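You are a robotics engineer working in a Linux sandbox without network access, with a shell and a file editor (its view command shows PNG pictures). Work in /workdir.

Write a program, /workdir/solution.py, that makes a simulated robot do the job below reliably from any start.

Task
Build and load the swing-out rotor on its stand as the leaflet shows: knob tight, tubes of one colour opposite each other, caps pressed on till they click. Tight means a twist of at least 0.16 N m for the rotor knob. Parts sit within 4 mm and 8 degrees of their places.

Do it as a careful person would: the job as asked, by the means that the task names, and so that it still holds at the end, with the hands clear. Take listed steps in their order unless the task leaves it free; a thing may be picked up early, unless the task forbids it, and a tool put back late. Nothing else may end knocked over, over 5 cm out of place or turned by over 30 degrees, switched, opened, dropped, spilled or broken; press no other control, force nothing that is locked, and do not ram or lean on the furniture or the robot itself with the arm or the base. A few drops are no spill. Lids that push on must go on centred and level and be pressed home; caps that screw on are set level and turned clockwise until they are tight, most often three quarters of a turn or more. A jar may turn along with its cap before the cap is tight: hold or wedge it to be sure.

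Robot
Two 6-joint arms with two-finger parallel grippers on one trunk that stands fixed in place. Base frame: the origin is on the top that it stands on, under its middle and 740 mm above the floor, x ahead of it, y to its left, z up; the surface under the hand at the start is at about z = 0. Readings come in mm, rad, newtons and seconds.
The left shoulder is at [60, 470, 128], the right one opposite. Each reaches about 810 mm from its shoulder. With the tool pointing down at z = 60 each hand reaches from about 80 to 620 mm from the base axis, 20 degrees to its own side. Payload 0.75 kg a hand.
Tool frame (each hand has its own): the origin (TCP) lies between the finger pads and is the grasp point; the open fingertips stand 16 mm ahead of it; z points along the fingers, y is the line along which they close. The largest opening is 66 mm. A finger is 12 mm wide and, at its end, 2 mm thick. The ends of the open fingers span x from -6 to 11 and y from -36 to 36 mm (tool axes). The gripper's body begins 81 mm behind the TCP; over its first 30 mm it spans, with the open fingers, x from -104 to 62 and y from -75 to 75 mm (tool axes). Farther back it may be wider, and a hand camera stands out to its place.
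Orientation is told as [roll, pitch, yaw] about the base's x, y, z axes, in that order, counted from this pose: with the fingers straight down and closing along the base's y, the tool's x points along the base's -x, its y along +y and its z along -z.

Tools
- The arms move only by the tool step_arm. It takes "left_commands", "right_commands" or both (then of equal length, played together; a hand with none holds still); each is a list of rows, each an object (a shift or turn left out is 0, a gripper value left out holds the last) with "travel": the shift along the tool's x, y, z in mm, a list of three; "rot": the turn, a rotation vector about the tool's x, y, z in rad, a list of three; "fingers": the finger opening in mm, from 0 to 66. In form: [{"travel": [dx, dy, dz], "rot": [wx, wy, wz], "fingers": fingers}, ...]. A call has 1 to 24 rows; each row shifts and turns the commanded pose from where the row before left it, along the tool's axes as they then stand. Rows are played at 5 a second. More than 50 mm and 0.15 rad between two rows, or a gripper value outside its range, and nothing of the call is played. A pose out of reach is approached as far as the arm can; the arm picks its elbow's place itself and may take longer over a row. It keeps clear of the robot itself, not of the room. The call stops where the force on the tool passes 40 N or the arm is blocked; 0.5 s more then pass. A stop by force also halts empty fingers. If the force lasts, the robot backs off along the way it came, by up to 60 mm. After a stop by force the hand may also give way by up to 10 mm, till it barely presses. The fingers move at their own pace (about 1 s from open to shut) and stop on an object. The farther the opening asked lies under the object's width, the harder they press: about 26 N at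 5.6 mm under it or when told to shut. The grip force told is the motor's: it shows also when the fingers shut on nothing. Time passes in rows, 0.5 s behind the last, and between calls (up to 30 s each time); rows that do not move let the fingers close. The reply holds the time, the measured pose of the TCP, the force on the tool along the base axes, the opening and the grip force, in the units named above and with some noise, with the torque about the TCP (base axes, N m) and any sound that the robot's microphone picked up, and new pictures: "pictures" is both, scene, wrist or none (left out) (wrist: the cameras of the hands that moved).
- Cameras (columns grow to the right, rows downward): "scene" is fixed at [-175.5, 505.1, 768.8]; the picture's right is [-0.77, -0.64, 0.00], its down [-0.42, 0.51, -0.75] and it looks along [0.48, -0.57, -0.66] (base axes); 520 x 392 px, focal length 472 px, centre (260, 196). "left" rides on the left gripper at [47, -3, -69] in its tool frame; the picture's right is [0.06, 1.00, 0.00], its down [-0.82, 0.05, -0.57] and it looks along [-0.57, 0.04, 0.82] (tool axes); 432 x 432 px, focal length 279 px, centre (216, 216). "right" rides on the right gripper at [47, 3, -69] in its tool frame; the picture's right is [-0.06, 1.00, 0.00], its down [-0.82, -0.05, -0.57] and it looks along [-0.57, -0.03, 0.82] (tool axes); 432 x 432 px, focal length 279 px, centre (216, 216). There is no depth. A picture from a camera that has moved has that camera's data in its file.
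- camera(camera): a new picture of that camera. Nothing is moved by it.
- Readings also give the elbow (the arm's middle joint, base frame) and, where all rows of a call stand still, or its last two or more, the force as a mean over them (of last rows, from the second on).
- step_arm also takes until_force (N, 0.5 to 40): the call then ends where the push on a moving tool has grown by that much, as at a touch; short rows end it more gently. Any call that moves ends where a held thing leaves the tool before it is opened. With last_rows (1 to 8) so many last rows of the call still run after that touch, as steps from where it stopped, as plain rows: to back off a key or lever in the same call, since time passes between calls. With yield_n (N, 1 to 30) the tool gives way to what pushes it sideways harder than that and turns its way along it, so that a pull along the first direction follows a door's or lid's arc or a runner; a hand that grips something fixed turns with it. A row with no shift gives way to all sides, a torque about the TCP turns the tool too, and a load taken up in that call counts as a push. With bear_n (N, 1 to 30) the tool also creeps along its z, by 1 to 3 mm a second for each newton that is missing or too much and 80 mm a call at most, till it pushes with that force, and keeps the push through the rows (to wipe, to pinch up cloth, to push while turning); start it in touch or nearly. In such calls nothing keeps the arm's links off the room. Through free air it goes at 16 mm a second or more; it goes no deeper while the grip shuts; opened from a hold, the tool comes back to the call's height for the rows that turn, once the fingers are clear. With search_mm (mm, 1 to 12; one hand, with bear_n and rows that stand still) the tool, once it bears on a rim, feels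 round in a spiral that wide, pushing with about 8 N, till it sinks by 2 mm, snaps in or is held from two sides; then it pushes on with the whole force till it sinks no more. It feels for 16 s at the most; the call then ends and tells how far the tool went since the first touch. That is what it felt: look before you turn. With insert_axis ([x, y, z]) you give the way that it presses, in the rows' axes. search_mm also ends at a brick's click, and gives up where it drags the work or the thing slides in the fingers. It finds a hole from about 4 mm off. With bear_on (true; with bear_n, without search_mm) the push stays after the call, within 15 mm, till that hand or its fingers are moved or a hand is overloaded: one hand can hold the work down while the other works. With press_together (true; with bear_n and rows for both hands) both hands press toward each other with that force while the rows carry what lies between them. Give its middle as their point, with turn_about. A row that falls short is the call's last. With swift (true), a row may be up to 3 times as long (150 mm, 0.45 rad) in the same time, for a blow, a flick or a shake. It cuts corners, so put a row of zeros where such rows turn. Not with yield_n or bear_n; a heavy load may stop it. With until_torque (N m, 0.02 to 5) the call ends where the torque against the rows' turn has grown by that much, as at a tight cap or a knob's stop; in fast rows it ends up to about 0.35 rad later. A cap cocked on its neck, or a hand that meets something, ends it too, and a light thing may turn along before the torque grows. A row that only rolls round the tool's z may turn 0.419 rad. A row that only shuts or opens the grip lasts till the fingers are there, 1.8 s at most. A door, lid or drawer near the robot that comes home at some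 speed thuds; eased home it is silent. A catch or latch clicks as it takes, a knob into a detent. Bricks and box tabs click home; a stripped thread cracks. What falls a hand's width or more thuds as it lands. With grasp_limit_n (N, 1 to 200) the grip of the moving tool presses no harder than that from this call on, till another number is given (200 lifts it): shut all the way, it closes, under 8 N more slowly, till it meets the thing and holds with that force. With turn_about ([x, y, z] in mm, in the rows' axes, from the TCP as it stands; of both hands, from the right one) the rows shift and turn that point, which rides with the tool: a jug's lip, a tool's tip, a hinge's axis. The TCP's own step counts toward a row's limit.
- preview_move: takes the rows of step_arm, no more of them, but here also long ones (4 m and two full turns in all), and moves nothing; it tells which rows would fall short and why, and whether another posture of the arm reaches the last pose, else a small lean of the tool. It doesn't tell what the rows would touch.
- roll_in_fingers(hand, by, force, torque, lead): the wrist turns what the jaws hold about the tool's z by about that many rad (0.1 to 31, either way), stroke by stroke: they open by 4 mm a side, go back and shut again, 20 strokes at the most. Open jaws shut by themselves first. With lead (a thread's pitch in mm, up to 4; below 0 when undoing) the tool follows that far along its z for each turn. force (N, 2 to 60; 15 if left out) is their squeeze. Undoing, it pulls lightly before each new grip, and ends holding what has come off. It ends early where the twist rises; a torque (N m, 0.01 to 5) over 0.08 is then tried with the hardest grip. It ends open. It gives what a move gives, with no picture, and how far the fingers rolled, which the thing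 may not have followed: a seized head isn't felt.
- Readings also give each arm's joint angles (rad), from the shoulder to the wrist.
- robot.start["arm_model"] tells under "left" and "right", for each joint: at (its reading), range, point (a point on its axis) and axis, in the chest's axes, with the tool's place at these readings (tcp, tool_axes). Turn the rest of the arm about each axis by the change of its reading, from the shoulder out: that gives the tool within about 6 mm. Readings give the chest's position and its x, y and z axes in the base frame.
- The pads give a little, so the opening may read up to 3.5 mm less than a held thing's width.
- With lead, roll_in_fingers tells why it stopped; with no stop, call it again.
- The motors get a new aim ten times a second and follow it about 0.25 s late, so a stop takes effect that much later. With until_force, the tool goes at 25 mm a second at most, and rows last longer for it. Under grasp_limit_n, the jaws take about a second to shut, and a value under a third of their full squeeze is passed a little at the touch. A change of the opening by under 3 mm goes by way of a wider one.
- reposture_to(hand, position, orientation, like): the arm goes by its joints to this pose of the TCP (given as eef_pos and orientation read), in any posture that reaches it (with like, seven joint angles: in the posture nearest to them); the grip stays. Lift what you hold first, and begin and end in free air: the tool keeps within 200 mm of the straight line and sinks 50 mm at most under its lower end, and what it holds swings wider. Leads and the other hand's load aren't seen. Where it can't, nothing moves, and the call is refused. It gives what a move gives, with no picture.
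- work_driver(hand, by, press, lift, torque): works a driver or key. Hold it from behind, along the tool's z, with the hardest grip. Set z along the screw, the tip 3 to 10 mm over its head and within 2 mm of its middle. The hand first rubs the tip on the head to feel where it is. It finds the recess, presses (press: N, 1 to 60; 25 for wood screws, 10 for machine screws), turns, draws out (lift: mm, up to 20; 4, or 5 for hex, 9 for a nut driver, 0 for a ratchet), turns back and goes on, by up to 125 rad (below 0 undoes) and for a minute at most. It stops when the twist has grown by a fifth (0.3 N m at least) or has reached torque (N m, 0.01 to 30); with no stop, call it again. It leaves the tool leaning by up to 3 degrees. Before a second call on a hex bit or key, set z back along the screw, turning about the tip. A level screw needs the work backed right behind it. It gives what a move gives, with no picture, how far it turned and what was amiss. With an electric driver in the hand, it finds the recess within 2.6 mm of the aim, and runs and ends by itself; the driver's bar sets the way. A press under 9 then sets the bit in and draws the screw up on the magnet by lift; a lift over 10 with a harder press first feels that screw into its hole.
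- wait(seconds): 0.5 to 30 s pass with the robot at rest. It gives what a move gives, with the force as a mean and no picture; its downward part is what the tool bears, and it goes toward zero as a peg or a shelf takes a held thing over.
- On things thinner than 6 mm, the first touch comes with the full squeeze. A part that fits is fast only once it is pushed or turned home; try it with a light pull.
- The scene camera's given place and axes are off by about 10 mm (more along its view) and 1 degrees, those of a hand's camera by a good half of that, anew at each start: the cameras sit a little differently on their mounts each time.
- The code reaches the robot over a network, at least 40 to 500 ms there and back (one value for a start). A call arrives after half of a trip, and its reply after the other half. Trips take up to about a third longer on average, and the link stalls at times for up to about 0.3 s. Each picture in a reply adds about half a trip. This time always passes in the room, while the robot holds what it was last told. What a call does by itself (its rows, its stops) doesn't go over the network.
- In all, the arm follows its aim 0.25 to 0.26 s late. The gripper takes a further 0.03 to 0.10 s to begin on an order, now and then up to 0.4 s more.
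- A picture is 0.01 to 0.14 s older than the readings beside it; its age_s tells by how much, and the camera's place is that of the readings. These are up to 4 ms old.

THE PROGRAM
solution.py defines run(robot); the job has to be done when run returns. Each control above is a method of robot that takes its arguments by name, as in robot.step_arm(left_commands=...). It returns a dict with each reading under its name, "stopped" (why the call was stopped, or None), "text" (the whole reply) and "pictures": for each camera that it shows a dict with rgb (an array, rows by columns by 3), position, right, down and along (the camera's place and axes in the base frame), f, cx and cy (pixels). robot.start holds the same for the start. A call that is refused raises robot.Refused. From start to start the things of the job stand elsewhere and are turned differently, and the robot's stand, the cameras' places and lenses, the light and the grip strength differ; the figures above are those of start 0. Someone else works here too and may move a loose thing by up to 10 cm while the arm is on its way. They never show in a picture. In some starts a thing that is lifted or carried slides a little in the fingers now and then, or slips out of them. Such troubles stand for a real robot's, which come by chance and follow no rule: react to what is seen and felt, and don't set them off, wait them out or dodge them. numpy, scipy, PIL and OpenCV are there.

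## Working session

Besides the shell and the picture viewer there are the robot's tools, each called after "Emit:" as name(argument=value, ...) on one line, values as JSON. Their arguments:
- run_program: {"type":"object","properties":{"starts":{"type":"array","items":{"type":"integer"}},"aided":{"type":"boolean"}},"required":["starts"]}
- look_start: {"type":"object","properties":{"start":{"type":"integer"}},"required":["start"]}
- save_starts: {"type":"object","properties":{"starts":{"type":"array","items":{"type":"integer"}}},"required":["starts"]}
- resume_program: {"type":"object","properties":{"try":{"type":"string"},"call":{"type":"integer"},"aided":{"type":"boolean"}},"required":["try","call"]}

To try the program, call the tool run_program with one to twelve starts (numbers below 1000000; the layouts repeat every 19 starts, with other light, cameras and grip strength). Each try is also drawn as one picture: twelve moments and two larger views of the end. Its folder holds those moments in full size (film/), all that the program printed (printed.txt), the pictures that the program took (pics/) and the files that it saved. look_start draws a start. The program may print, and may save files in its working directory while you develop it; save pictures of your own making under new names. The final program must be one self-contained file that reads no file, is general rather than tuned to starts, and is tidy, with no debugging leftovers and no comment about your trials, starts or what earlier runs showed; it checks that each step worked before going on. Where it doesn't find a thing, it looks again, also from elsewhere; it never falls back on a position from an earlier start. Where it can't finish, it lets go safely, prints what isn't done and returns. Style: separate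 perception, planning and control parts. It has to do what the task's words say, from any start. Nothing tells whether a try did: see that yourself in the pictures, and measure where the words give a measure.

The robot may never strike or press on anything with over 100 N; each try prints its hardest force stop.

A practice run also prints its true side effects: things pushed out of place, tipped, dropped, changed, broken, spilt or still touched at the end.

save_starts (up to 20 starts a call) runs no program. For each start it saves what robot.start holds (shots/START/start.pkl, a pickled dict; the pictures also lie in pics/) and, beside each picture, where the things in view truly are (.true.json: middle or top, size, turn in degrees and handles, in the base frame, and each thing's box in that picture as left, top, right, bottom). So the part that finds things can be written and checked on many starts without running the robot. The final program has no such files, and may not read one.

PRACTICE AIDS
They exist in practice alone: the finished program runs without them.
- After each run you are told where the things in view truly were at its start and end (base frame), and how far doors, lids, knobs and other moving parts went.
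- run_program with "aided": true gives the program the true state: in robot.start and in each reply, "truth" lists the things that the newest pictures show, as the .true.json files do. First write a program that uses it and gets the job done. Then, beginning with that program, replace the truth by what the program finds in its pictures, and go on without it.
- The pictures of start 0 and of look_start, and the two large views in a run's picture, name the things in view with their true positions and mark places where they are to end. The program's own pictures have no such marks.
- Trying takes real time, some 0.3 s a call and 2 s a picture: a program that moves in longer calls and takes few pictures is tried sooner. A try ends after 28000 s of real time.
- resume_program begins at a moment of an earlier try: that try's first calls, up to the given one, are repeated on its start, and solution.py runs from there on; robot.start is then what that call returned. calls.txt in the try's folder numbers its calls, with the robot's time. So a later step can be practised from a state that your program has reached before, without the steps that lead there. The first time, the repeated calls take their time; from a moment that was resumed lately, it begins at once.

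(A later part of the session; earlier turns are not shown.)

```bash
cd /workdir; cat src/45_search.py src/48_scene.py
```

```text
# ======================================================================================
# Perception: finding the parts and the bounds of the room
# ======================================================================================

RACK_FLOOR = 4.5
CONVINCING = 0.53  # the support from which a fit counts as a sighting


def table_grid(x_range, y_range, spacing=4.0):
    x, y = np.meshgrid(np.arange(*x_range, spacing), np.arange(*y_range, spacing), indexing="ij")
    return np.stack([x, y, np.zeros_like(x)], axis=-1)


def learn_table_colour(model, views):
    spots = table_grid((120, 400), (-450, 250), 10).reshape(-1, 3)
    samples = []
    for view in views:
        if view.model is model:
            pixels = view.project(spots)[0]
            samples.append(read_pixels(view.smooth, pixels)[view.shows(pixels)])
    model.table_colour = np.median(np.vstack(samples), axis=0)


def colour_share(points, colour, views, screens=()):
    """For each row of points, the share of their sightings that have the colour."""
    agreeing, seen = np.zeros(len(points)), np.zeros(len(points))
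    for view in views:
        rows = rows_in_sight(points.mean(axis=1), view, screens)
        pixels = view.project(points[rows])[0]
        shown = view.shows(pixels)
        agreeing[rows] += np.mean(shown & view.has_colour(pixels, colour), axis=1)
        seen[rows] += np.mean(shown, axis=1)
    return agreeing / (seen + 0.2)


def rows_in_sight(points, view, screens):
    pixels, depth = view.project(points)
    rows = np.flatnonzero((depth > 40) & (depth < 700) & (np.abs(pixels - view.centre).max(axis=1) < 1.1 * view.centre[0]))
    for screen in [*screens, *view.screens]:
        rows = rows[~screen.hides(points[rows], view.eye)]
    return rows


def edge_score(shape, poses, views, screens):
    """For each of many poses, how well the edges in the views follow a rough outline."""
    turns_freely = shape is not ROTOR
    up = poses[0, 2, :3]
    eye = [230, 0, shape.height / 2 + 300 * up[2]] if turns_freely else 1000 * up
    edges = shape.outline(np.array(eye))
    edges = edges[::1 + len(edges) // 70]
    total, seen = np.zeros(len(poses)), np.zeros(len(poses))
    for view in views:
        rows = rows_in_sight(apply(poses, [[0, 0, shape.height / 2]])[:, 0], view, screens)
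        facing = poses[rows]
        if turns_freely:
            toward = np.einsum("ni,nij->nj", view.eye - facing[:, :3, 3], facing[:, :3, :3])
            facing = facing @ turn("z", np.arctan2(toward[:, 1], toward[:, 0]))
        pixels, depth = view.project(apply(facing, edges[:, :3]))
        along = unit(view.project(apply(facing, edges[:, :3] + edges[:, 3:]))[0] - pixels) @ [1, -1j]
        sharp, blurred = (read_pixels(field, pixels) for field in view.edge_fields)
        shown = view.shows(pixels)
        total[rows] -= np.mean(shown * np.real(np.where(depth > 190, sharp, blurred) * along**2), axis=1)
        seen[rows] += np.mean(shown, axis=1)
    return total / (seen + 0.5)


def resting_poses(shape, posture):
    """The ways in which a part can rest with its middle over the origin."""
    if posture == "lying":
        return turn("z", np.arange(0, 180, 10) * DEG) @ shift(-shape.height / 2, 0, shape.radius) @ turn("y", math.pi / 2)
    spins = turn("z", np.arange(0, 90, 5 if shape is ROTOR else 90) * DEG)
    if posture == "inverted":
        return spins @ shift(z=shape.height) @ turn("y", math.pi)
    return spins @ shift(z=RACK_FLOOR if shape in TUBES else 0)


def best_variant(part, variants, views, others):
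    """The one of several poses whose outline the views bear out best."""
    screens = [in_the_way(part, others, view) for view in views]

    def merit(pose):
        matches = [match_outline(part.shape, pose, view, own, 0) for view, own in zip(views, screens)]
        return sum(match.hits - 0.4 * len(match.points) for match in matches)

    return max(variants, key=merit)


def fit_resting(part, views, others, slack=5.0, level=0.5):
    """Fits a part that rests on the table or in the rack; level is the doubt about the table's height."""
    lying = abs(part.pose[2, 2]) < 0.7
    wobble = 0.04 if part.shape in TUBES else 0.02 if lying else 0
    spread = [10, 10, level, wobble, wobble, 0.2 if lying or part.shape.period else 0]
    return fit_part(part, views, others, spread, shift(*part.middle), slack)


def settle_guess(part, views, others, level):
    """Takes a roughly found part to its exact pose, with the right end up and the right spin."""
    views = views_of(part, views)
    fit = fit_resting(part, views, others, level=level)
    variants = [np.eye(4)]
    if part.shape in (BUCKET, STAND):
        variants = list(turn("z", np.arange(0, part.shape.period, 3 * DEG)))
    if abs(part.pose[2, 2]) < 0.7:
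        variants += [shift(z=part.shape.height) @ turn("x", math.pi) @ spin for spin in variants]
    if len(variants) == 1 or fit.support < 0.35:
        return fit
    part.pose = best_variant(part, [fit.pose @ variant for variant in variants], views, others)
    return fit_resting(part, views, others, 2.0, level)


def search(shape, posture, spots, views, known, most, level=0.5):
    """Looks for parts of one kind over spots of the table; returns them, the surest first."""
    for other in known:
        if not (shape in TUBES and other.shape is RACK):
            spots = spots[other.distance(spots + [0, 0, 8]) > min(shape.radius, 20) - 4]
    screens = [other for other in known if other.shape is LEAFLET]
    rests = resting_poses(shape, posture)
    if len(rests) > 1 and shape not in TUBES:
        core = apply(rests[0], [[0, 0, shape.height / 2]])
        spots = spots[colour_share(spots[:, None] + core, shape.colour, views, screens) > 0.5]
    poses = []
    for rest in rests:
        share = colour_share(spots[:, None] + apply(rest, shape.colour_points), shape.colour, views, screens)
        likely = np.argsort(-share)[:min(np.sum(share > 0.45), 12000 // len(rests))]
        poses.append((shift(*spots[likely].T) @ rest, share[likely]))
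    poses, share = (np.concatenate(column) for column in zip(*poses))
    if len(poses) == 0:
        return []
    score = edge_score(shape, poses, views, screens) * share
    middles = apply(poses, [[0, 0, shape.height / 2]])[:, 0]
    fits = []
    for _ in range(most):
        best = score.argmax()
        if score[best] < 0.08:
            break
        fit = settle_guess(Part(shape, poses[best]), views, known, level)
        if fit.support > CONVINCING and fit.evidence > 25:
            fits.append((fit.support * share[best] * fit.evidence / (fit.evidence + 30), fit))
        score[norm(middles - middles[best]) < 1.5 * shape.radius] = 0
    return [Part(shape, fit.pose) for _, fit in sorted(fits, key=lambda entry: -entry[0])]


def find_leaflet(stand, landmarks, views):
    """The leaflet leans behind the stand and carries most of the landmarks."""
    printed = landmarks[(landmarks[:, 0] > stand.foot[0] + 60) & (np.abs(landmarks[:, 1] - stand.foot[1]) < 250)]
    guess = shift(np.median(printed @ LEAFLET_SLANT[:3, 0]) / LEAFLET_SLANT[0, 0], stand.foot[1])
    fits = [fit_part(Part(LEAFLET, guess @ shift(y=aside)), views, [], [5, 30, 0, 0, 0, 0.05], slack=12)
            for aside in (-36, -18, 0, 18, 36)]
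    return Part(LEAFLET, max(fits, key=lambda fit: fit.support).pose)


def find_walls(leaflet, views):
    """The walls behind the leaflet and to its right begin where the table's colour ends."""
    walls = []
    for heading, span in ((0, (-420, -230)), (-90, (-300, 60))):
        frame = leaflet.pose @ turn("z", heading * DEG)
        strips = table_grid((0, 800), span, 4)[:, ::4]
        share = colour_share(apply(frame, strips), "table", views, [leaflet])
        walls.append(Part(WALL, frame @ shift(strips[np.argmax(np.cumsum(share - 0.35)), 0, 0])))
    return walls


def find_rack(tubes, views):
    feet = np.array([tube.foot for tube in tubes])
    along = np.linalg.svd(feet - feet.mean(axis=0))[2][0]
    rack = Part(RACK, shift(*feet.mean(axis=0)[:2]) @ turn("z", bearing(along)))
    rack.pose = fit_resting(rack, views_of(rack, views), tubes).pose
    return rack


# ======================================================================================
# Perception: keeping track of the table
# ======================================================================================

POSTURES = {ROTOR: ("upright",), COLLAR: ("upright", "lying"), **{shape: ("upright", "lying") for shape in TUBES}}
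ALL_POSTURES = ("upright", "lying", "inverted")
NEIGHBOUR_PATCH = Shape("neighbour's patch", 1, 3000, 80, [Block((-1000, 440, 0), (1000, 1000, 80))], [], "grey", [], opaque=False)
PLAY = {ROTOR: turn("z", np.arange(-8, 9) * DEG),
        BUCKET: shift(*np.meshgrid([0, -2, 2, -4, 4, -6, 6], [0, -1.7, 1.7])).reshape(-1, 4, 4)}


def sits_right(pose, place):
    """Whether a part in this pose is in its place, or rests there waiting to be fastened."""
    offset = Part(place.shape, pose).top - Part(place.shape, place.pose).top
    unfastened_rise = {KNOB: 6, CAP: 2}.get(place.shape, 0)
    return norm(offset[:2]) < 5.5 and -3.5 < offset[2] < 3.5 + unfastened_rise and lean(pose) < 6 * DEG


class Scene:
    """What is known of the table."""

    KINDS = (ADAPTER, BUCKET, ROTOR, *TUBES, COLLAR, KNOB, CAP)

    def __init__(self, models):
        self.models = models
        self.things = [Part(TRUNK, np.eye(4))]
        self.stand = None
        self.spots = table_grid((-70, 720), (-760, 420)).reshape(-1, 3)  # where parts are looked for
        self.floor = self.spots  # where parts may be put down

    def all_of(self, *shapes):
        return [thing for thing in self.things if thing.shape in shapes]

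    def loose(self, *shapes):
        return [part for part in self.all_of(*shapes or self.KINDS) if part.seat is None]

    def mounted(self, *shapes):
        return [part for part in self.all_of(*shapes) if part.seat or part is self.stand]

    def missing(self):
        return [shape for shape in self.KINDS if len(self.all_of(shape)) < shape.number]

    def unfastened(self):
        return [part for part in self.mounted(KNOB, CAP) if not part.fastened]

    def places(self, step):
        """All places that a step of the leaflet has so far."""
        shapes, carrier, offsets = step
        places = []
        for seat in self.mounted(carrier):
            quarter = round((bearing(seat.foot - self.stand.foot) - wrap(bearing(self.stand.pose[:, 0]), STAND.period)) / STAND.period)
            places += [Place(shapes[quarter % len(shapes)], seat, offset) for offset in offsets]
        return places

    def open_places(self):
        """The empty places of the first step of the leaflet that has any."""
        for step in LEAFLET_STEPS:
            places = [place for place in self.places(step)
                      if all(norm(part.foot - place.pose[:3, 3]) > 30 for part in self.mounted(place.shape))]
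            if places:
                return places
        return []

    def place_of(self, part):
        places = [place for step in LEAFLET_STEPS for place in self.places(step) if place.shape is part.shape]
        return min(places, key=lambda place: norm(place.pose[:3, 3] - part.foot))

    def riders(self, part):
        return [thing for thing in self.things if thing.seat is part]

    def move(self, part, pose):
        """Gives a part a new pose and takes along what is mounted on it."""
        for rider in self.riders(part):
            self.move(rider, pose @ inverse(part.pose) @ rider.pose)
        part.pose = pose

    def learn(self, views):
        """Calibrates the arms and finds the room and the parts in a first round of pictures."""
        landmarks = Landmarks(views)
        calibrate(self.models, views, [landmarks], (20, 10, 5, 3, 2, 1, 1, 0.7, 0.5, 0.5))
        for model in self.models:
            learn_table_colour(model, views)
        stands = search(STAND, "upright", self.spots, views, self.things, 3, level=5)
        if not stands:
            raise Trouble("the stand was not found")
        self.stand = stands[0]
        leaflet = find_leaflet(self.stand, landmarks.sure_points(), views)
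        self.things += [self.stand, leaflet, Part(NEIGHBOUR_PATCH, shift(y=self.stand.foot[1]))]
        for shapes, level in ((self.KINDS[:3], 5), (self.KINDS, 0.5)):
            self.find(shapes, views, ["upright"], level)
            standing = self.all_of(STAND, ROTOR, BUCKET, ADAPTER, COLLAR, KNOB)
            calibrate(self.models, views, [landmarks, Outlines(views, standing, self.things)], (3, 2, 1, 0.5, 0.5))
        leaflet.pose = find_leaflet(self.stand, landmarks.sure_points(), views).pose
        self.things += find_walls(leaflet, views)
        self.update(views)
        spots = self.spots[self.spots[:, 0] > 60][::3]
        self.floor = spots[colour_share(spots[:, None] + ring(25, 0, 6)[:, :3], "table", views, [leaflet]) > 0.45]

    def update(self, views):
        """Forgets the loose parts that are gone from their places, and looks for all that are missing."""
        for part in self.loose():
            fit = self.fit_loose(part, views_of(part, views))
            if fit.support > CONVINCING - 0.05:
                part.pose = fit.pose
            elif fit.evidence > 25:
                note('gone', part.shape.name, part.middle, fit.support, fit.evidence)  #dbg
                self.things.remove(part)
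        for rotor in self.mounted(ROTOR):
            self.refit_mounted(rotor, views_of(rotor, views))
        for place in self.open_places():
            part = Part(place.shape, place.pose)
            if place.shape in self.missing() and self.settle_on(part, place, views_of(part, views), CONVINCING):
                self.things.append(part)
        self.find(self.KINDS, views)

    def find(self, shapes, views, postures=ALL_POSTURES, level=0.5):
        """Adds the missing parts that the views show on the table."""
        for posture, shape in itertools.product(postures, shapes):
            wanted = shape.number - len(self.all_of(shape))
            if wanted and posture in POSTURES.get(shape, ALL_POSTURES):
                self.things += search(shape, posture, self.spots, views, self.things, wanted + 2, level)[:wanted]
        if len(self.all_of(*TUBES)) == 4 and not self.all_of(RACK):
            self.things.append(find_rack(self.all_of(*TUBES), views))

    def unseen_floor(self, views):
        """The free spots of the table that too few of the views show."""
        spots = self.spots[::23] + [0, 0, 20]
        spots = spots[np.min([thing.distance(spots) for thing in self.things], axis=0) > 12]
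        sightings = np.zeros(len(spots))
        for view in views:
            rows = rows_in_sight(spots, view, [thing for thing in self.things if thing.shape.opaque])
            sightings[rows] += view.shows(view.project(spots[rows])[0])
        return spots[sightings < 3]

    def fit_loose(self, part, views):
        if part.perched:
            return fit_part(part, views, self.things, [4, 4, 2, 0.05, 0.05, 0.1], shift(*part.middle), 5)
        return fit_resting(part, views, self.things, 6)

    def vanished(self, views):
        """The loose parts whose places these views show empty."""
        fits = [(part, self.fit_loose(part, views)) for part in self.loose()]
        return [part for part, fit in fits if fit.evidence > 40 and fit.support < 0.22]

    def fit_held(self, part, tool, views):
        """Fits a part in the fingers, where it may have slid down, spun, or swung about the pinch."""
        pinch = tool @ shift(*PINCH_POINT)
        others = [thing for thing in self.things if thing is not part]

        def fit_from(guess, slack=4.0):
            return fit_part(Part(part.shape, guess), views, others, [2, 0.7, 2, 0.02, 0.1, 0.03], pinch, slack)

        slips = [shift(z=-slide) @ pinch @ turn("y", swing * DEG) @ inverse(pinch) @ part.pose
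                 for slide in (0, 3, 6, 9, 12, 16) for swing in (0, -5, 5, -10, 10, -16, 16, -24, 24)]
        steady, slipped = fit_from(part.pose), fit_from(best_variant(part, slips, views, others))
        fit = slipped if slipped.support > steady.support + 0.05 else steady
        if part.shape.period:
            fit = fit_from(best_variant(part, fit.pose @ turn("z", np.arange(-24, 25, 2) * DEG), views, others), 1.0)
        return fit

    def refit_mounted(self, part, views):
        """Follows a mounted part, and the parts that carry it, within their play."""
        if part.seat not in (None, self.stand):
            self.refit_mounted(part.seat, views)
        others = [thing for thing in self.things if thing is not part]
        guess = Part(part.shape, best_variant(part, part.pose @ PLAY.get(part.shape, np.eye(4)[None]), views, others))
        spread = [1, 1, 0.3, 0, 0, 0.02 * (part.shape.period > 0)]
        fit = fit_part(guess, views, others, spread, shift(*guess.top), 3.0)
        note('  seat', part.shape.name, difference(fit.pose, part.pose) * U6, fit.support, fit.evidence)  #dbg
        if fit.support > CONVINCING and fit.evidence > 25:
            self.move(part, fit.pose)

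    def sighting_at(self, place, views, others):
        """The best fit of a part in a place, or perched above it."""
        part = Part(place.shape, place.pose)
        raised = best_variant(part, shift(z=np.arange(0, 42, 3)) @ part.pose, views, others)
        home, perched = (fit_part(Part(part.shape, guess), views, others, [2, 2, 4, 0.03, 0.03, 0.05], shift(*part.top), 5)
                         for guess in (part.pose, raised))
        fit = perched if perched.support > home.support + 0.1 else home
        note(' SETTLE', part.shape.name, Part(part.shape, fit.pose).top - part.top, lean(fit.pose) / DEG, fit.support, fit.evidence); snap('done', views[:2], part.shape, fit.pose, others)  #dbg
        return fit

    def settle_on(self, part, place, views, least_support):
        """Looks for a part at a place. If it is seen, it gets its pose and, if it sits right, its seat."""
        self.refit_mounted(place.seat, views)
        fit = self.sighting_at(place, views, [thing for thing in self.things if thing is not part])
        if fit.support < least_support or fit.evidence < 15:
            return False
        part.seat = place.seat if sits_right(fit.pose, place) else None
        part.pose = levelled(fit.pose, part.shape.height) if part.seat else fit.pose
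        return True

    def askew(self, views):
        """The mounted parts that these views show out of their places."""
        parts = []
        for part in self.mounted(ROTOR, KNOB, BUCKET, CAP):
            self.refit_mounted(part.seat, views)
            fit = self.sighting_at(self.place_of(part), views, [thing for thing in self.things if thing is not part])
            if fit.support < 0.35 or not sits_right(fit.pose, self.place_of(part)):
                parts.append(part)
        return parts
```

```bash
cd /workdir; cat src/50_planning.py
```

```text
# ======================================================================================
# Planning
# ======================================================================================

@dataclass
class Handling:
    """How a kind of part is gripped and mounted."""

    width: float  # between the fingers
    pinches: tuple  # heights on the part at which it may be pinched, the best first
    entry: float  # how far above its place it begins to slide in
    hover: float  # how far above its place it is clear of everything
    most_tilt: float = 60 * DEG
    release: float = 0.0  # how far above its place the fingers must let go of it


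HANDLING = {
    ROTOR: Handling(38, (24,), 35, 76, 50 * DEG),
    COLLAR: Handling(32, (10.5,), 20, 40, 40 * DEG),
    KNOB: Handling(37.5, (19,), 8, 28, 0, release=3),
    BUCKET: Handling(38, (80, 85), 75, 95),
    ADAPTER: Handling(29.6, (89,), 87, 107, release=9),
    CAP: Handling(41.6, (38,), 10, 65, 40 * DEG),
    **{shape: Handling(21, (114,), 94, 114, 70 * DEG, release=2) for shape in TUBES},
}
HEADINGS = np.arange(24) * 15 * DEG
STANDOFF = 60.0
HEADROOM = 130.0  # over this height a hand passes above anything that stands on the table
JOINT_LEVERS = np.array([420, 420, 320, 130, 200, 90])
BEST_SIGHT = 22 * DEG  # from the fingers' line to the middle of the part of the picture that they leave free
WRIST_STROKE = 2.4  # how far the wrist rolls to either side when it turns the knob


def lift_for(part):
    """How far a part must rise to be clear of where it rests."""
    if part.perched:
        return HANDLING[part.shape].hover if lean(part.pose) < 0.5 else 50.0
    return 66.0 if part.shape in TUBES else 30.0


def grasps_for(shape, most_tilt, upending):
    """Tool poses in a part's axes, by kind of grasp and heading, and each kind's drawback."""
    handling = HANDLING[shape]
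    pinch_point = PINCH_POINT * [shape is not KNOB, 1, 1]
    grasps, drawbacks = [], []
    for rank, height in enumerate(handling.pinches + (shape.height / 2,) * upending):
        for tilt in np.arange(-most_tilt, most_tilt + 0.01, 10 * DEG):
            grasps.append(shift(z=height) @ hand_attitude(HEADINGS, tilt) @ shift(*-pinch_point))
            drawbacks.append(rank + (tilt / (30 * DEG)) ** 2 + 0.3 * (tilt < -0.01))
    return np.array(grasps), np.array(drawbacks)


@dataclass
class Transfer:
    """A way to take a part to a place."""

    arm: "Arm"
    part: Part
    grasp: np.ndarray  # the tool's pose in the part's axes
    place: Place
    cost: float

    @property
    def goal(self):
        return self.place.pose

    @property
    def hover(self):
        return HANDLING[self.part.shape].hover if self.place.seat else lift_for(Part(self.part.shape, self.goal))


class Planner:
    """Chooses grasps, viewpoints and paths that keep the arms clear of everything."""

    ROOMY = 30.0

    def __init__(self, scene, arms):
        self.scene, self.things, self.arms = scene, scene.things, arms
        self.mishaps = {arm: [] for arm in arms}  # tool poses that did not work out
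        self.chance = np.random.default_rng(0)

    def partner(self, arm):
        return next(other for other in self.arms if other is not arm)

    def gaps(self, points, radii, ignore=(), extra=()):
        """How far balls stay from the room, as far as it matters."""
        gaps = np.minimum(points[..., 2] - radii, self.ROOMY)
        radii = np.broadcast_to(radii, gaps.shape)
        for thing in self.things:
            if thing not in ignore:
                near = norm(points - thing.middle) - radii < thing.size + self.ROOMY
                if near.any():
                    gaps[near] = np.minimum(gaps[near], thing.distance(points[near]) - radii[near])
        for balls in extra:
            gaps = np.minimum(gaps, balls.distance(points.reshape(-1, 3)).reshape(gaps.shape) - radii)
        return gaps

    def clearance(self, arm, postures, extra=()):
        """How far an arm, with what it holds, stays from the room in each posture."""
        balls = arm_balls(arm.model.chain, postures, arm.opening)
        gaps = self.gaps(balls.centres, balls.radii, [arm.load], extra).min(axis=1)
        if arm.load:
            points = apply(arm.model.chain.tool(postures) @ arm.hold, skin(arm.load.shape))
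            gaps = np.minimum(gaps, self.gaps(points, 2.0, [arm.load], extra).min(axis=1))
        return gaps

    def pose_costs(self, arm, tools, opening, part, pose):
        """How awkward each tool pose is; infinite where it is out of reach or blocked."""
        postures = arm.model.chain.solve(tools)
        slack = Chain.slack(postures)
        costs = np.full(len(tools), np.inf)
        able = slack > 0.03
        balls = arm_balls(arm.model.chain, postures[able], opening)
        gaps = self.gaps(balls.centres, balls.radii, [part])
        for solid in part.shape.solids[1:]:
            gaps = np.minimum(gaps, solid.distance(apply(inverse(pose), balls.centres)) - balls.radii)
        tight = np.maximum(np.min(gaps / (0.4 + 0.05 * balls.radii), axis=1), 1e-3)
        costs[able] = np.where(tight > 1, 1.5 / tight, np.inf) + 0.04 / slack[able] + 0.1 * postures[able, 3] ** 2
        for mishap in self.mishaps[arm]:
            apart = (tools - mishap)[:, :3] / [0.7, 0.7, 0.7, 80]
            costs += np.exp(-np.sum(apart**2, axis=(1, 2)))
        return costs

    def visit_costs(self, arm, part, pose, grasps, rise):
        """How awkward it is to come to each grasp along the fingers and to leave it straight up."""
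        tools = pose @ grasps.reshape(-1, 4, 4)
        width = HANDLING[part.shape].width
        costs = np.where(np.abs(tools[:, 2, 1]) < 0.15, 0, np.inf)
        for back, up, opening in ((0, rise, width), (0, 0, width + 16), (0, 0, width), (0, rise / 2, width),
                                  (STANDOFF / 2, 0, width + 16), (STANDOFF, 0, WIDE_OPEN)):
            able = np.isfinite(costs)
            costs[able] += self.pose_costs(arm, shift(z=up) @ tools[able] @ shift(z=-back), opening, part, pose) / 2
        return costs.reshape(grasps.shape[:2])

    def leaving_costs(self, arm, part, place, grasps):
        handling = HANDLING[part.shape]
        if place.seat:
            return self.visit_costs(arm, part, shift(z=handling.release) @ place.pose, grasps, handling.hover - handling.release)
        return self.visit_costs(arm, part, place.pose, grasps, lift_for(Part(part.shape, place.pose)))

    def transfer(self, part, place):
        """The best way to take a part to a place, or None."""
        handling, seat = HANDLING[part.shape], place.seat
        upending = max(lean(part.pose), lean(place.pose)) > 0.5
        most_tilt = 140 * DEG if upending else 50 * DEG
        grasps, drawbacks = grasps_for(part.shape, handling.most_tilt if seat else most_tilt, upending and not seat)
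        spins = np.arange(0, len(HEADINGS), round(part.shape.period / HEADINGS[1]) if seat and part.shape.period else 1)
        uphill = bearing(part.pose[2]) * (lean(part.pose) > 0.14)
        grasps, place = turn("z", uphill) @ grasps, place if seat else place.turned(-uphill)
        found = []
        for arm in self.arms:
            taking = self.visit_costs(arm, part, part.pose, grasps, lift_for(part)) + drawbacks[:, None]
            if np.isfinite(taking).any():
                leaving = self.leaving_costs(arm, part, place, grasps)
                costs = np.array([taking + np.roll(leaving, -spin, axis=1) for spin in spins])
                spin, kind, heading = np.unravel_index(costs.argmin(), costs.shape)
                found.append(Transfer(arm, part, grasps[kind, heading], place.turned(HEADINGS[spins[spin]]), costs.min()))
        return min((way for way in found if np.isfinite(way.cost)), key=lambda way: way.cost, default=None)

    def adapted(self, way):
        """A transfer made to suit the way the part now sits in the fingers, or None."""
        arm, period = way.arm, way.part.shape.period if way.place.seat else 0
        spins = np.arange(0, 2 * math.pi - 0.01, period or HEADINGS[1])
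        grasps = turn("z", spins) @ inverse(arm.hold)
        costs = self.leaving_costs(arm, way.part, way.place, grasps[None])[0] + np.abs(wrap(spins))
        if np.isfinite(costs).any():
            return replace(way, grasp=inverse(arm.hold), place=way.place.turned(spins[costs.argmin()]))
        return None

    def free_spots(self, part, radius):
        """A few roomy places of the floor that the arms reach well, facing away from the arm; the best first."""
        floor, axis = self.scene.floor, self.scene.stand.foot
        room = np.min([thing.distance(floor + [0, 0, 8]) for thing in self.things if thing is not part], axis=0)
        room = np.minimum(room, norm(floor - axis) - ROTOR.radius - 10)
        shoulder = min((arm.model.chain.shoulder[:3, 3] for arm in self.arms), key=lambda point: norm(point - axis))
        reach = norm((floor - shoulder)[:, :2])
        costs = norm(floor - part.foot) / 200 + (80 / np.maximum(room, 1)) ** 3 + ((reach - 380) / 120) ** 4
        costs[room < radius + 22] = np.inf
        spots = []
        while len(spots) < 8 and np.isfinite(costs.min()):
            spots.append(floor[costs.argmin()])
            costs[norm(floor - spots[-1]) < 70] = np.inf
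        return [shift(*spot) @ turn("z", bearing(spot - shoulder)) for spot in spots]

    def resting_places(self, part):
        """Places on the table where a part can be left, standing rather than lying."""
        shape = part.shape
        poses = [] if shape in TUBES else self.free_spots(part, shape.radius)
        if shape is not ROTOR:
            lying = shift(shape.height / 2, 0, shape.radius) @ turn("y", -math.pi / 2)
            poses += [spot @ lying for spot in self.free_spots(part, part.size)]
        return [Place(shape, None, pose) for pose in poses]

    def removal(self, part):
        """A transfer that takes a part to a better place on the table, or None."""
        return next(filter(None, (self.transfer(part, place) for place in self.resting_places(part))), None)

    def obstructions(self, places):
        """The loose parts that take up the room needed at these places, the tallest first."""
        shape = places[0].shape
        if shape is ROTOR:
            room, margin = [Block((0, -40, 0), (91, 40, 200), self.scene.stand.pose @ quarter) for quarter in QUARTERS], 14
        else:
            room, margin = [Part(shape, place.pose) for place in places], 4
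        parts = [part for part in self.scene.loose() if part.shape is not ROTOR
                 and min(space.distance(apply(part.pose, skin(part.shape))).min() for space in room) < margin]
        return sorted(parts, key=lambda part: -part.middle[2])

    def next_transfer(self, places):
        """The transfer that best serves to fill these places."""
        for way in filter(None, map(self.removal, self.obstructions(places))):
            return way
        parts = self.scene.loose(*(place.shape for place in places))
        ways = {(part, place): self.transfer(part, place) for part in parts for place in places if part.shape is place.shape}
        plans = [list(zip(order, places)) for order in itertools.permutations(parts)]
        plan = min((pairs for pairs in plans if all(pair in ways for pair in pairs)),
                   key=lambda pairs: sum(ways[pair].cost if ways[pair] else 30 for pair in pairs))
        direct = [ways[pair] for pair in plan if ways[pair]]
        if direct:
            return max(direct, key=lambda way: norm(way.goal[:3, 3] - way.arm.model.chain.shoulder[:3, 3]))
        nearby = sorted(self.scene.loose(), key=lambda other: norm(other.middle - parts[0].middle))
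        for way in filter(None, map(self.removal, parts + nearby[1:4])):
            return way
        raise NoWay(f"the {parts[0].shape.name} cannot be taken to its place")

    def lookout(self, way):
        """A posture in which the other arm is clear of a transfer and sees its end, or None."""
        arm, shape, chain = way.arm, way.part.shape, way.arm.model.chain
        postures = [chain.solve(shift(z=up) @ pose @ way.grasp @ shift(z=-back)) for pose in (way.goal, way.part.pose)
                    for up, back in ((way.hover, 0), (0, 0), (0, STANDOFF), (way.hover + 40, 0))]
        postures += [arm.joints, *np.linspace(postures[3], postures[7], 5)[1:-1]]
        if shape is KNOB:
            postures += [np.r_[posture[:5], roll] for posture in postures[1:3] for roll in np.linspace(-3, 3, 12)]
        busy = [arm_balls(chain, posture, HANDLING[shape].width) for posture in postures]
        targets = way.goal[:3, 3] + line((0, 0, way.hover - 25), (0, 0, way.hover + 0.7 * shape.height), 8)[:, :3]
        busy.append(Balls(targets[[0, -1]], np.full(2, shape.radius + 10.0)))
        own_eye = (chain.tool(postures[0]) @ arm.model.mount)[:3, 3]
        choices = self.viewpoints(self.partner(arm), targets, 220, 35 * DEG, busy, [way.part, self.scene.stand], [own_eye], busy[:1])
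        return choices[0][1] if choices else None

    def blind_spot(self, unseen, visited):
        """The middle of the largest patch of unseen spots within reach; failing that, the stand's foot."""
        shoulders = [arm.model.chain.shoulder[:3, 3] for arm in self.arms]
        unseen = unseen[cdist(unseen, shoulders).min(axis=1) < 700]
        for point in visited:
            unseen = unseen[norm(unseen - point) > 130]
        if len(unseen) == 0:
            return self.scene.stand.foot + [0, 0, 20]
        return unseen[np.argmax(np.sum(cdist(unseen, unseen) < 110, axis=1))]

    def path(self, arm, goal):
        """Postures that lead an arm to the goal posture."""
        extra = [self.partner(arm).balls]
        start = arm.joints
        ends = np.array([start, goal])
        at_ends = self.clearance(arm, ends, extra)

        def length(*route):
            return norm(np.diff(route, axis=0) * JOINT_LEVERS).sum()

        def clear(here, there):
            postures = np.linspace(here, there, 3 + int(length(here, there) / 10))
            needed = np.min(at_ends - 1 + margin / 160 * cdist(postures * JOINT_LEVERS, ends * JOINT_LEVERS), axis=1)
            return np.all(self.clearance(arm, postures, extra) >= np.minimum(needed, margin))

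        above = [self.raised(arm, end) for end in ends]
        for margin, count in ((24, 100), (16, 150), (8, 250)):
            for route in ([start, *above, goal], [start, goal]):
                if all(map(clear, route, route[1:])):
                    return route[1:]
            from_start, to_goal = [], []
            for node in sorted(self.waypoints(arm, ends, count, margin, extra), key=lambda node: length(start, node, goal)):
                entered, left = clear(start, node), clear(node, goal)
                if entered and left:
                    return [node, goal]
                from_start += [node] * bool(entered)
                to_goal += [node] * bool(left)
            pairs = sorted(itertools.product(from_start, to_goal), key=lambda pair: length(start, *pair, goal))
            for index in np.unique(np.geomspace(1, len(pairs), 60).astype(int)) if pairs else ():
                if clear(*pairs[index - 1]):
                    return [*pairs[index - 1], goal]
        raise NoWay(f"there is no clear way for the {arm.side} arm")

    def raised(self, arm, joints):
        """The posture straight above this one that comes nearest to having headroom."""
        chain = arm.model.chain
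        tool = chain.tool(joints)
        lowest = apply(tool @ arm.hold, skin(arm.load.shape))[:, 2].min() if arm.load else tool[2, 3] - 20
        postures = chain.solve(shift(z=np.linspace(max(HEADROOM - lowest, 0), 0, 6)) @ tool)
        return next(iter(postures[Chain.slack(postures) > 0.03]), joints)

    def waypoints(self, arm, ends, count, margin, extra):
        """Clear postures above and beside the direct way between two postures."""
        shares = np.clip(self.chance.uniform(-0.3, 1.3, (count, 1)), 0, 1)
        aside = self.chance.normal(0, 1, (2, count)) * self.chance.uniform(0, 120, count)
        direct = ends[0] + shares * (ends[1] - ends[0])
        postures = arm.model.chain.solve(shift(*aside, self.chance.uniform(0, 200, count)) @ arm.model.chain.tool(direct))
        postures = np.clip(postures, Chain.LOWER + 0.05, Chain.UPPER - 0.05)
        return postures[self.clearance(arm, postures, extra) >= margin]

    def viewpoints(self, arm, targets, distance, elevation, busy=(), ignore=(), earlier=(), screens=()):
        """Postures from which an arm's camera sees points well, each with its cost, the best first."""
        middle = targets.mean(axis=0)
        heading, steepness, away = (axis.ravel() for axis in np.meshgrid(
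            HEADINGS, np.arange(15, 90, 10) * DEG, distance * np.array([0.85, 1, 1.2, 1.45, 1.8])))
        sight = turn("y", -BEST_SIGHT)[:3, 2]
        tools = (shift(*middle) @ hand_attitude(heading, math.pi / 2 - steepness - BEST_SIGHT)
                 @ shift(*(-arm.model.mount[:3, 3] - away[:, None] * sight).T))
        postures = arm.model.chain.solve(tools)
        eyes = (tools @ arm.model.mount)[:, :3, 3]
        costs = 4 * np.abs(np.log(away / distance)) + ((steepness - elevation) / (25 * DEG)) ** 2 + 0.3 * postures[:, 3] ** 2
        costs += norm((postures - arm.joints) * JOINT_LEVERS) / 1000
        for eye in earlier:
            costs += 6 * np.exp(-(norm(unit(eyes - middle) - unit(eye - middle)) / 0.5) ** 2)
        able = np.flatnonzero((Chain.slack(postures) > 0.08) & (tools[:, 2, 3] > HEADROOM))
        able = able[self.clearance(arm, postures[able], busy) > 22]
        screens = [thing for thing in self.things if thing.shape.opaque and thing not in ignore] + list(screens)
        able = able[np.argsort(costs[able])[:40]]
        for index in able:
            costs[index] += 8 * np.mean(np.any([screen.hides(targets, eyes[index]) for screen in screens], axis=0))
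        return [(costs[index], postures[index]) for index in able[np.argsort(costs[able])]]
```

```bash
cd /workdir; cat src/60_control.py src/70_job.py dev/shim.py
```

```text
# ======================================================================================
# Control
# ======================================================================================

class LagModel:
    """Learns how far each joint comes to rest from its command, through weight and friction."""

    def __init__(self):
        # For each joint: sag per load, friction, friction per load, and a slowly wandering rest.
        self.terms = np.zeros((6, 4))
        self.terms[1:3, 0] = 0.002, 0.004
        self.terms[:, 1] = -0.004, -0.005, -0.007, -0.001, -0.002, -0.005
        self.doubt = np.tile(np.diag([0.002, 0.002, 0.001, 0.002]) ** 2, (6, 1, 1))

    @staticmethod
    def _causes(chain, joints, way):
        upper, fore, tool = chain.frames(joints)
        wrist = apply(fore, [300, 0, 0])
        masses = [(8.2, apply(upper, [40, 0, 205])), (5.2, apply(fore, [140, 0, 0])),
                  (6.9, apply(tool, [-12, 0, -108]))]
        load = np.zeros(6)
        for joint, pivot, borne in ((1, upper[:3, 3], masses), (2, fore[:3, 3], masses[1:]), (4, wrist, masses[2:])):
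            load[joint] = sum(weight * np.cross(UP, at - pivot) @ upper[:3, 1] for weight, at in borne) / 1000
        return np.column_stack([load, way, way * np.abs(load), np.ones(6)])

    def lag(self, chain, joints, way):
        return (self._causes(chain, joints, way) * self.terms).sum(axis=1)

    def learn(self, chain, joints, way, lag, travel):
        self.doubt[:, 3, 3] += 0.001**2 + 0.003**2 * min(norm(travel), 1.0)
        for joint, causes in enumerate(self._causes(chain, joints, way)):
            if abs(way[joint]) > 0.99:
                gain = self.doubt[joint] @ causes / (causes @ self.doubt[joint] @ causes + 0.002**2)
                self.terms[joint] += gain * np.clip(lag[joint] - causes @ self.terms[joint], -0.03, 0.03)
                self.doubt[joint] -= np.outer(gain, causes @ self.doubt[joint])

    def load_changed(self):
        self.doubt[[1, 2, 4], 3, 3] += 0.006**2


class Arm:
    """Moves one arm in terms of joint angles and true poses."""

    ROWS_PER_CALL = 24
    STILL = {"travel": [0.0, 0.0, 0.0]}
    SOFTNESS = np.array([12, 5.5, 4, 12, 8, 20]) * 1e-6  # of the joints, in rad for each N mm

    def __init__(self, robot, side):
        self.robot, self.side = robot, side
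        self.model = ArmModel(robot.start, side)
        self.told = self.model.readings.chain
        self.lags = LagModel()
        self.way = np.zeros(6)  # which way each joint moved last
        self.load = None  # the part in the fingers
        self.hold = np.eye(4)  # its pose in tool axes
        self.heard_click = False
        self._read(robot.start)
        self.command = self.joints.copy()  # the motors' aim
        self.relabel = np.zeros(6)  # how far from that aim the robot counts its rows since a stop
        self.command_known = False

    @property
    def tool(self):
        return self.model.chain.tool(self.joints)

    @property
    def balls(self):
        return arm_balls(self.model.chain, self.joints, self.opening)

    def _read(self, reply):
        self.reply = reply
        self.joints = self.model.readings.joints(reply)
        self.opening = reply[self.side + "_gripper_width"]
        self.twist = reply[self.side + "_torque"][2]
        self.heard_click |= any(sound in str(reply.get("heard")) for sound in ("click", "snap"))
        if self.load:
            self.load.pose = self.tool @ self.hold

    def _step(self, rows, **options):
        lag = self.joints - self.command
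        self._read(self.robot.step_arm(**{self.side + "_commands": rows}, **options))
        self.command_known &= not self.reply["stopped"] and "out of reach" not in self.reply["text"]
        if self.reply["stopped"]:
            self.command, self.relabel = self.joints - lag, lag
        if self.load and not self.grips(self.load.shape):
            name, self.load = self.load.shape.name, None
            raise Trouble(f"the {name} slipped out of the fingers")
        if self.reply["stopped"] and "torque grew" not in self.reply["text"]:
            raise Trouble(f"the {self.side} arm was stopped: {self.reply['stopped']}")

    def grips(self, shape):
        return -7 < self.opening - HANDLING[shape].width < 3

    def take_hold_of_command(self):
        """Gives the arm, in free air, an absolute command from which relative rows can be counted."""
        if not self.command_known:
            command = self._command_for(self.joints)
            try:
                self._read(self.robot.reposture_to(**self.model.readings.posture_request(command)))
            except self.robot.Refused:
                return
            self.command, self.relabel, self.command_known = command, np.zeros(6), True

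    def _command_for(self, joints):
        return np.clip(joints - self.lags.lag(self.told, joints, self.way), Chain.LOWER - 0.03, Chain.UPPER + 0.03)

    def send(self, commands, **options):
        """Plays joint commands as they are, one row each; tells whether all were played."""
        for first in range(0, len(commands), self.ROWS_PER_CALL):
            batch = np.array(commands[first:first + self.ROWS_PER_CALL])
            tools = self.told.tool(np.vstack([self.command, batch]) + self.relabel)
            steps = [difference(inverse(a) @ b, np.eye(4)) for a, b in zip(tools, tools[1:])]
            try:
                self._step([{"travel": step[:3].tolist(), "rot": step[3:].tolist()} for step in steps], **options)
            finally:
                if not self.reply["stopped"]:
                    self.command = batch[-1]
            if self.reply["stopped"]:
                return False
        return True

    def follow(self, postures, pace=40.0, free=True):
        """Goes through postures at up to pace mm a row; in free air it learns its lag."""
        start = self.joints
        corners = np.vstack([start, postures])
        fine = np.vstack([start] + [np.linspace(a, b, 21)[1:] for a, b in zip(corners, corners[1:])])
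        tools = self.told.tool(fine)
        spin = Rotation.from_matrix(tools[1:, :3, :3] @ tools[:-1, :3, :3].transpose(0, 2, 1)).magnitude()
        effort = np.maximum(norm(np.diff(tools[:, :3, 3], axis=0)), 330 * spin)
        progress = np.r_[0, np.cumsum(effort + 1e-6)]
        strides = [0.3 * pace]
        while sum(strides) < progress[-1]:
            strides.insert(len(strides) // 2, min(0.3 + 0.35 * (len(strides) // 2), 1) * pace)
        stops = np.cumsum(strides) * progress[-1] / sum(strides)
        commands, last = [self.command], start
        for joints in np.column_stack([np.interp(stops, progress, column) for column in fine.T]):
            self.way = np.clip(self.way + (joints - last) / 0.0012, -1, 1)
            command, last = self._command_for(joints), joints
            step = difference(self.told.tool(command), self.told.tool(commands[-1]))
            pieces = math.ceil(max(norm(step[:3]) / 48, norm(step[3:]) / 0.144, 1e-9))
            commands += list(np.linspace(commands[-1], command, pieces + 1)[1:])
        self.send(commands[1:])
        if free and self.command_known:
            self.lags.learn(self.told, self.joints, self.way, self.joints - self.command, self.joints - start)

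    def glide(self, tool, pace=20.0, free=True):
        """Moves the tool along a straight line."""
        start = self.tool
        step = difference(tool, start)
        shares = np.linspace(0, 1, 2 + int(norm(step[:3]) / 6))[1:]
        postures = self.model.chain.solve(np.array([nudge(start, share * step) for share in shares]))
        if Chain.slack(postures).min() < -0.03:
            raise NoWay(f"a pose is out of the {self.side} arm's reach")
        self.follow(postures, pace, free)

    def roll(self, angle, stride=0.4, **options):
        """Rolls the hand about its fingers' line; tells whether it got all the way."""
        self.way[5] = np.sign(angle)
        goal = self.command + [0, 0, 0, 0, 0, angle]
        return self.send(np.linspace(self.command, goal, math.ceil(abs(angle) / stride) + 1)[1:], **options)

    def bear_down(self, force):
        """Winds the soft joints up until the tool presses straight down with about this force."""
        torques = self.told.jacobian(self.joints)[2] * -force
        self.way = np.where(np.abs(torques) > 200, np.sign(torques), self.way)
        self.send(np.linspace(self.command, self._command_for(self.joints) + self.SOFTNESS * torques, 4)[[1, 2, 3, 3, 3]])

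    def grip(self, opening):
        self._step([{"fingers": float(min(opening, WIDE_OPEN))}, self.STILL])

    def look(self):
        self._step([self.STILL], pictures="wrist")
        return View(self.model, self.reply)


# ======================================================================================
# The job
# ======================================================================================

class Job:
    """Works through the leaflet, one part at a time, and looks again whenever a step goes wrong."""

    MOST_STEPS = 70
    MOST_TROUBLES = 16

    def __init__(self, robot):
        self.robot = robot
        self.arms = [Arm(robot, side) for side in SIDES]
        self.scene = Scene([arm.model for arm in self.arms])
        self.planner = Planner(self.scene, self.arms)
        self.hands = Hands(self.scene, self.planner)
        self.refastened = []
        self.askew = []

    def take_stock(self):
        """Finds all parts, if need be by looking into the corners that the survey leaves out."""
        scene = self.scene
        views = self.hands.survey()
        if scene.stand is None:
            scene.learn(views)
        else:
            scene.update(views)
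        if scene.missing() and scene.mounted(ROTOR):
            views += self.hands.look_at_assembly()
            scene.update(views)
        visited = []
        while scene.missing() and len(visited) < 6:
            note('missing', [s.name for s in scene.missing()])  #dbg
            corner = self.planner.blind_spot(scene.unseen_floor(views), visited)
            visited.append(corner)
            views += self.hands.look_at(corner[None], 3, 290, 60 * DEG)
            scene.update(views)
        note('STOCK', [(p.shape.name, *p.middle.round().astype(int).tolist(), round(lean(p.pose) / DEG)) for p in scene.loose()])  #dbg
        if scene.missing():
            raise Trouble("not found: " + ", ".join(shape.name for shape in scene.missing()))

    def next_transfer(self):
        """What to do next, or None when the job is done."""
        for part in self.scene.unfastened():
            if self.refastened.count(part) < 3:
                self.refastened.append(part)
                way = self.planner.transfer(part, self.scene.place_of(part))
                if way:
                    return way
        places = self.scene.open_places()
        return self.planner.next_transfer(places) if places else None

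    def work(self, stock_known=False):
        troubles = 0
        for _ in range(self.MOST_STEPS):
            way = None
            try:
                if not stock_known:
                    self.hands.stand_clear()
                    self.take_stock()
                    stock_known = True
                way = self.next_transfer()
                if way is None:
                    self.askew = self.scene.askew(self.hands.look_at_assembly())
                    return
                self.hands.carry_out(way)
            except (Trouble, self.robot.Refused) as trouble:
                print("Trouble:", trouble)
                stock_known, troubles = False, troubles + 1
                if way:
                    self.planner.mishaps[way.arm] += [way.part.pose @ way.grasp, way.goal @ way.grasp]
                if troubles > self.MOST_TROUBLES:
                    return

    def undone(self):
        """What is left to do, in words."""
        counts = [(shape.number - len(self.scene.mounted(shape)), shape) for shapes, _, _ in LEAFLET_STEPS for shape in shapes]
        return ([f"{count} x {shape.name} not in place" for count, shape in counts if count]
                + [f"{part.shape.name} not fastened" for part in self.scene.unfastened()]
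                + [f"{part.shape.name} does not sit right" for part in self.askew])


def run(robot):
    job = Job(robot)
    try:
        job.work()
    finally:
        with suppress(Trouble, robot.Refused):
            job.hands.stand_clear()
        print("Not done: " + "; ".join(job.undone()) if job.undone() else "The rotor is built and loaded.")


# ---- development shim ----
import pickle as _pk, time as _time, traceback as _tb, zlib as _z
class _Rec:
    def __init__(s,r):
        s._r=r;s.start=r.start;s.Refused=r.Refused;s.f=open('log.pkl','wb');s.n=0;s._dump('start',{},r.start)
    def _dump(s,name,kw,o):
        o=dict(o);P={}
        for k,p in (o.get('pictures') or {}).items():
            p=dict(p);p['rgb']=cv2.imencode('.webp',np.ascontiguousarray(p['rgb']),[cv2.IMWRITE_WEBP_QUALITY,101])[1];P[k]=p
        o['pictures']=P;_pk.dump((name,kw,o),s.f);s.f.flush()
    def __getattr__(s,name):
        def call(**kw):
            _checkpoint(s.n)
            try: o=getattr(s._r,name)(**kw)
            except s.Refused as e:
                print('  !! refused',name,e);raise
            s.n+=1;s._dump(name,kw,o);s.last=o
            ex=[l[:260] for l in o['text'].split('\n') if not l.startswith(('left_','right_','clock','chest','left joints','right joints','hardest','stops so'))]
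            if ex: print('  !!',s.n,name,ex)
            return o
        return call
def note(*a):
    print(f'[{_REC.n} {_time.time()-_T0:.0f}s]',*[' '.join(f'{y:.1f}' for y in x.ravel()).join('()') if isinstance(x,np.ndarray) else f'{x:.2f}' if isinstance(x,float) else str(x).replace('np.float64','') for x in a])
U6=np.array([1,1,1,1/DEG,1/DEG,1/DEG])
def snap(tag,views,shape,pose,others,size=256):
    if not views: return
    p=Part(shape,pose);R=[];others=[o for o in others if o.shape is not shape or norm(o.middle-p.middle)>15]
    for v in views:
        uv,d=v.project(p.middle);h=min(max(p.size*1.2,45)*v.focal/max(d,20),216);uv=np.clip(uv,h,432-h);k=size/2/h
        A=np.array([[k,0,size/2-k*uv[0]],[0,k,size/2-k*uv[1]]])
        im=cv2.warpAffine(v.rgb,A,(size,size),flags=cv2.INTER_CUBIC);im=(255*(im/255.)**.7).astype(np.uint8)
        for q in visible_outline(shape,pose,v,in_the_way(p,others,v))[1]: cv2.circle(im,tuple(np.round((A@np.r_[q,1])*16).astype(int).tolist()),12,(255,0,255),-1,cv2.LINE_AA,4)
        im=im[::-1,::-1,::-1].copy();cv2.putText(im,f'{_REC.n} {tag}',(2,size-4),0,.45,(0,255,255),1,cv2.LINE_AA);R.append(im)
    cv2.imwrite(f's{_REC.n:04}_{tag}_{shape.name[:3]}.jpg',np.vstack(R))
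_JOB=None;_CK=open('state.pkl','wb');_floor=[None]
_init=Job.__init__
def _init2(s,r):
    global _JOB
    _init(s,r);_JOB=s
Job.__init__=_init2
def _checkpoint(n):
    j=_JOB
    if j is None or j.scene.stand is None: return
    ix=lambda p:j.scene.things.index(p) if p in j.scene.things else None
    S=dict(n=n,things=[(p.shape.name,p.pose,ix(p.seat),{k:v for k,v in vars(p).items() if k not in('shape','pose','seat')}) for p in j.scene.things],
      arms=[dict(errors=a.model.errors,told=a.model.told_mount,colour=a.model.table_colour,terms=a.lags.terms,doubt=a.lags.doubt,load=ix(a.load),v={k:getattr(a,k) for k in('way','hold','command','command_known','relabel')}) for a in j.arms])
    if _floor[0] is not j.scene.floor: _floor[0]=j.scene.floor;S['floor']=j.scene.floor.astype(np.int16)
    _pk.dump(S,_CK);_CK.flush()
def _restore(robot,S):
    robot.n=S['n']
    robot.start.setdefault('arm_model',S['start']['arm_model'])
    st=robot.start;robot.start=S['start'];j=Job(robot);robot.start=st
    SH={s.name:s for s in list(globals().values())+list(TUBES) if isinstance(s,Shape)}
    j.scene.things[:]=[Part(SH[t[0]],t[1]) for t in S['things']]
    for p,t in zip(j.scene.things,S['things']): p.seat=None if t[2] is None else j.scene.things[t[2]];vars(p).update(t[3])
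    j.scene.stand=j.scene.all_of(STAND)[0];j.scene.floor=S['floor']*1.
    for a,d in zip(j.arms,S['arms']):
        a.model.set_errors(d['errors']);a.model.table_colour=d['colour'];a.lags.terms=d['terms'];a.lags.doubt=d['doubt'];a.load=None if d['load'] is None else j.scene.things[d['load']];vars(a).update(d['v']);a._read(st)
    return j
_T0=_time.time()
Job.MOST_TROUBLES=6
np.set_printoptions(suppress=True,linewidth=200)
_run=run
def run(robot):
    global _REC
    _REC=_Rec(robot)
    try: _run(_REC)
    except BaseException as e: print('CRASH',' < '.join(f'{f.name}:{f.lineno}' for f in _tb.extract_tb(e.__traceback__)[::-1]),repr(e))
    print('real',round(_time.time()-_T0),'cpu',round(_time.process_time()))
    print(' '*2600)
```

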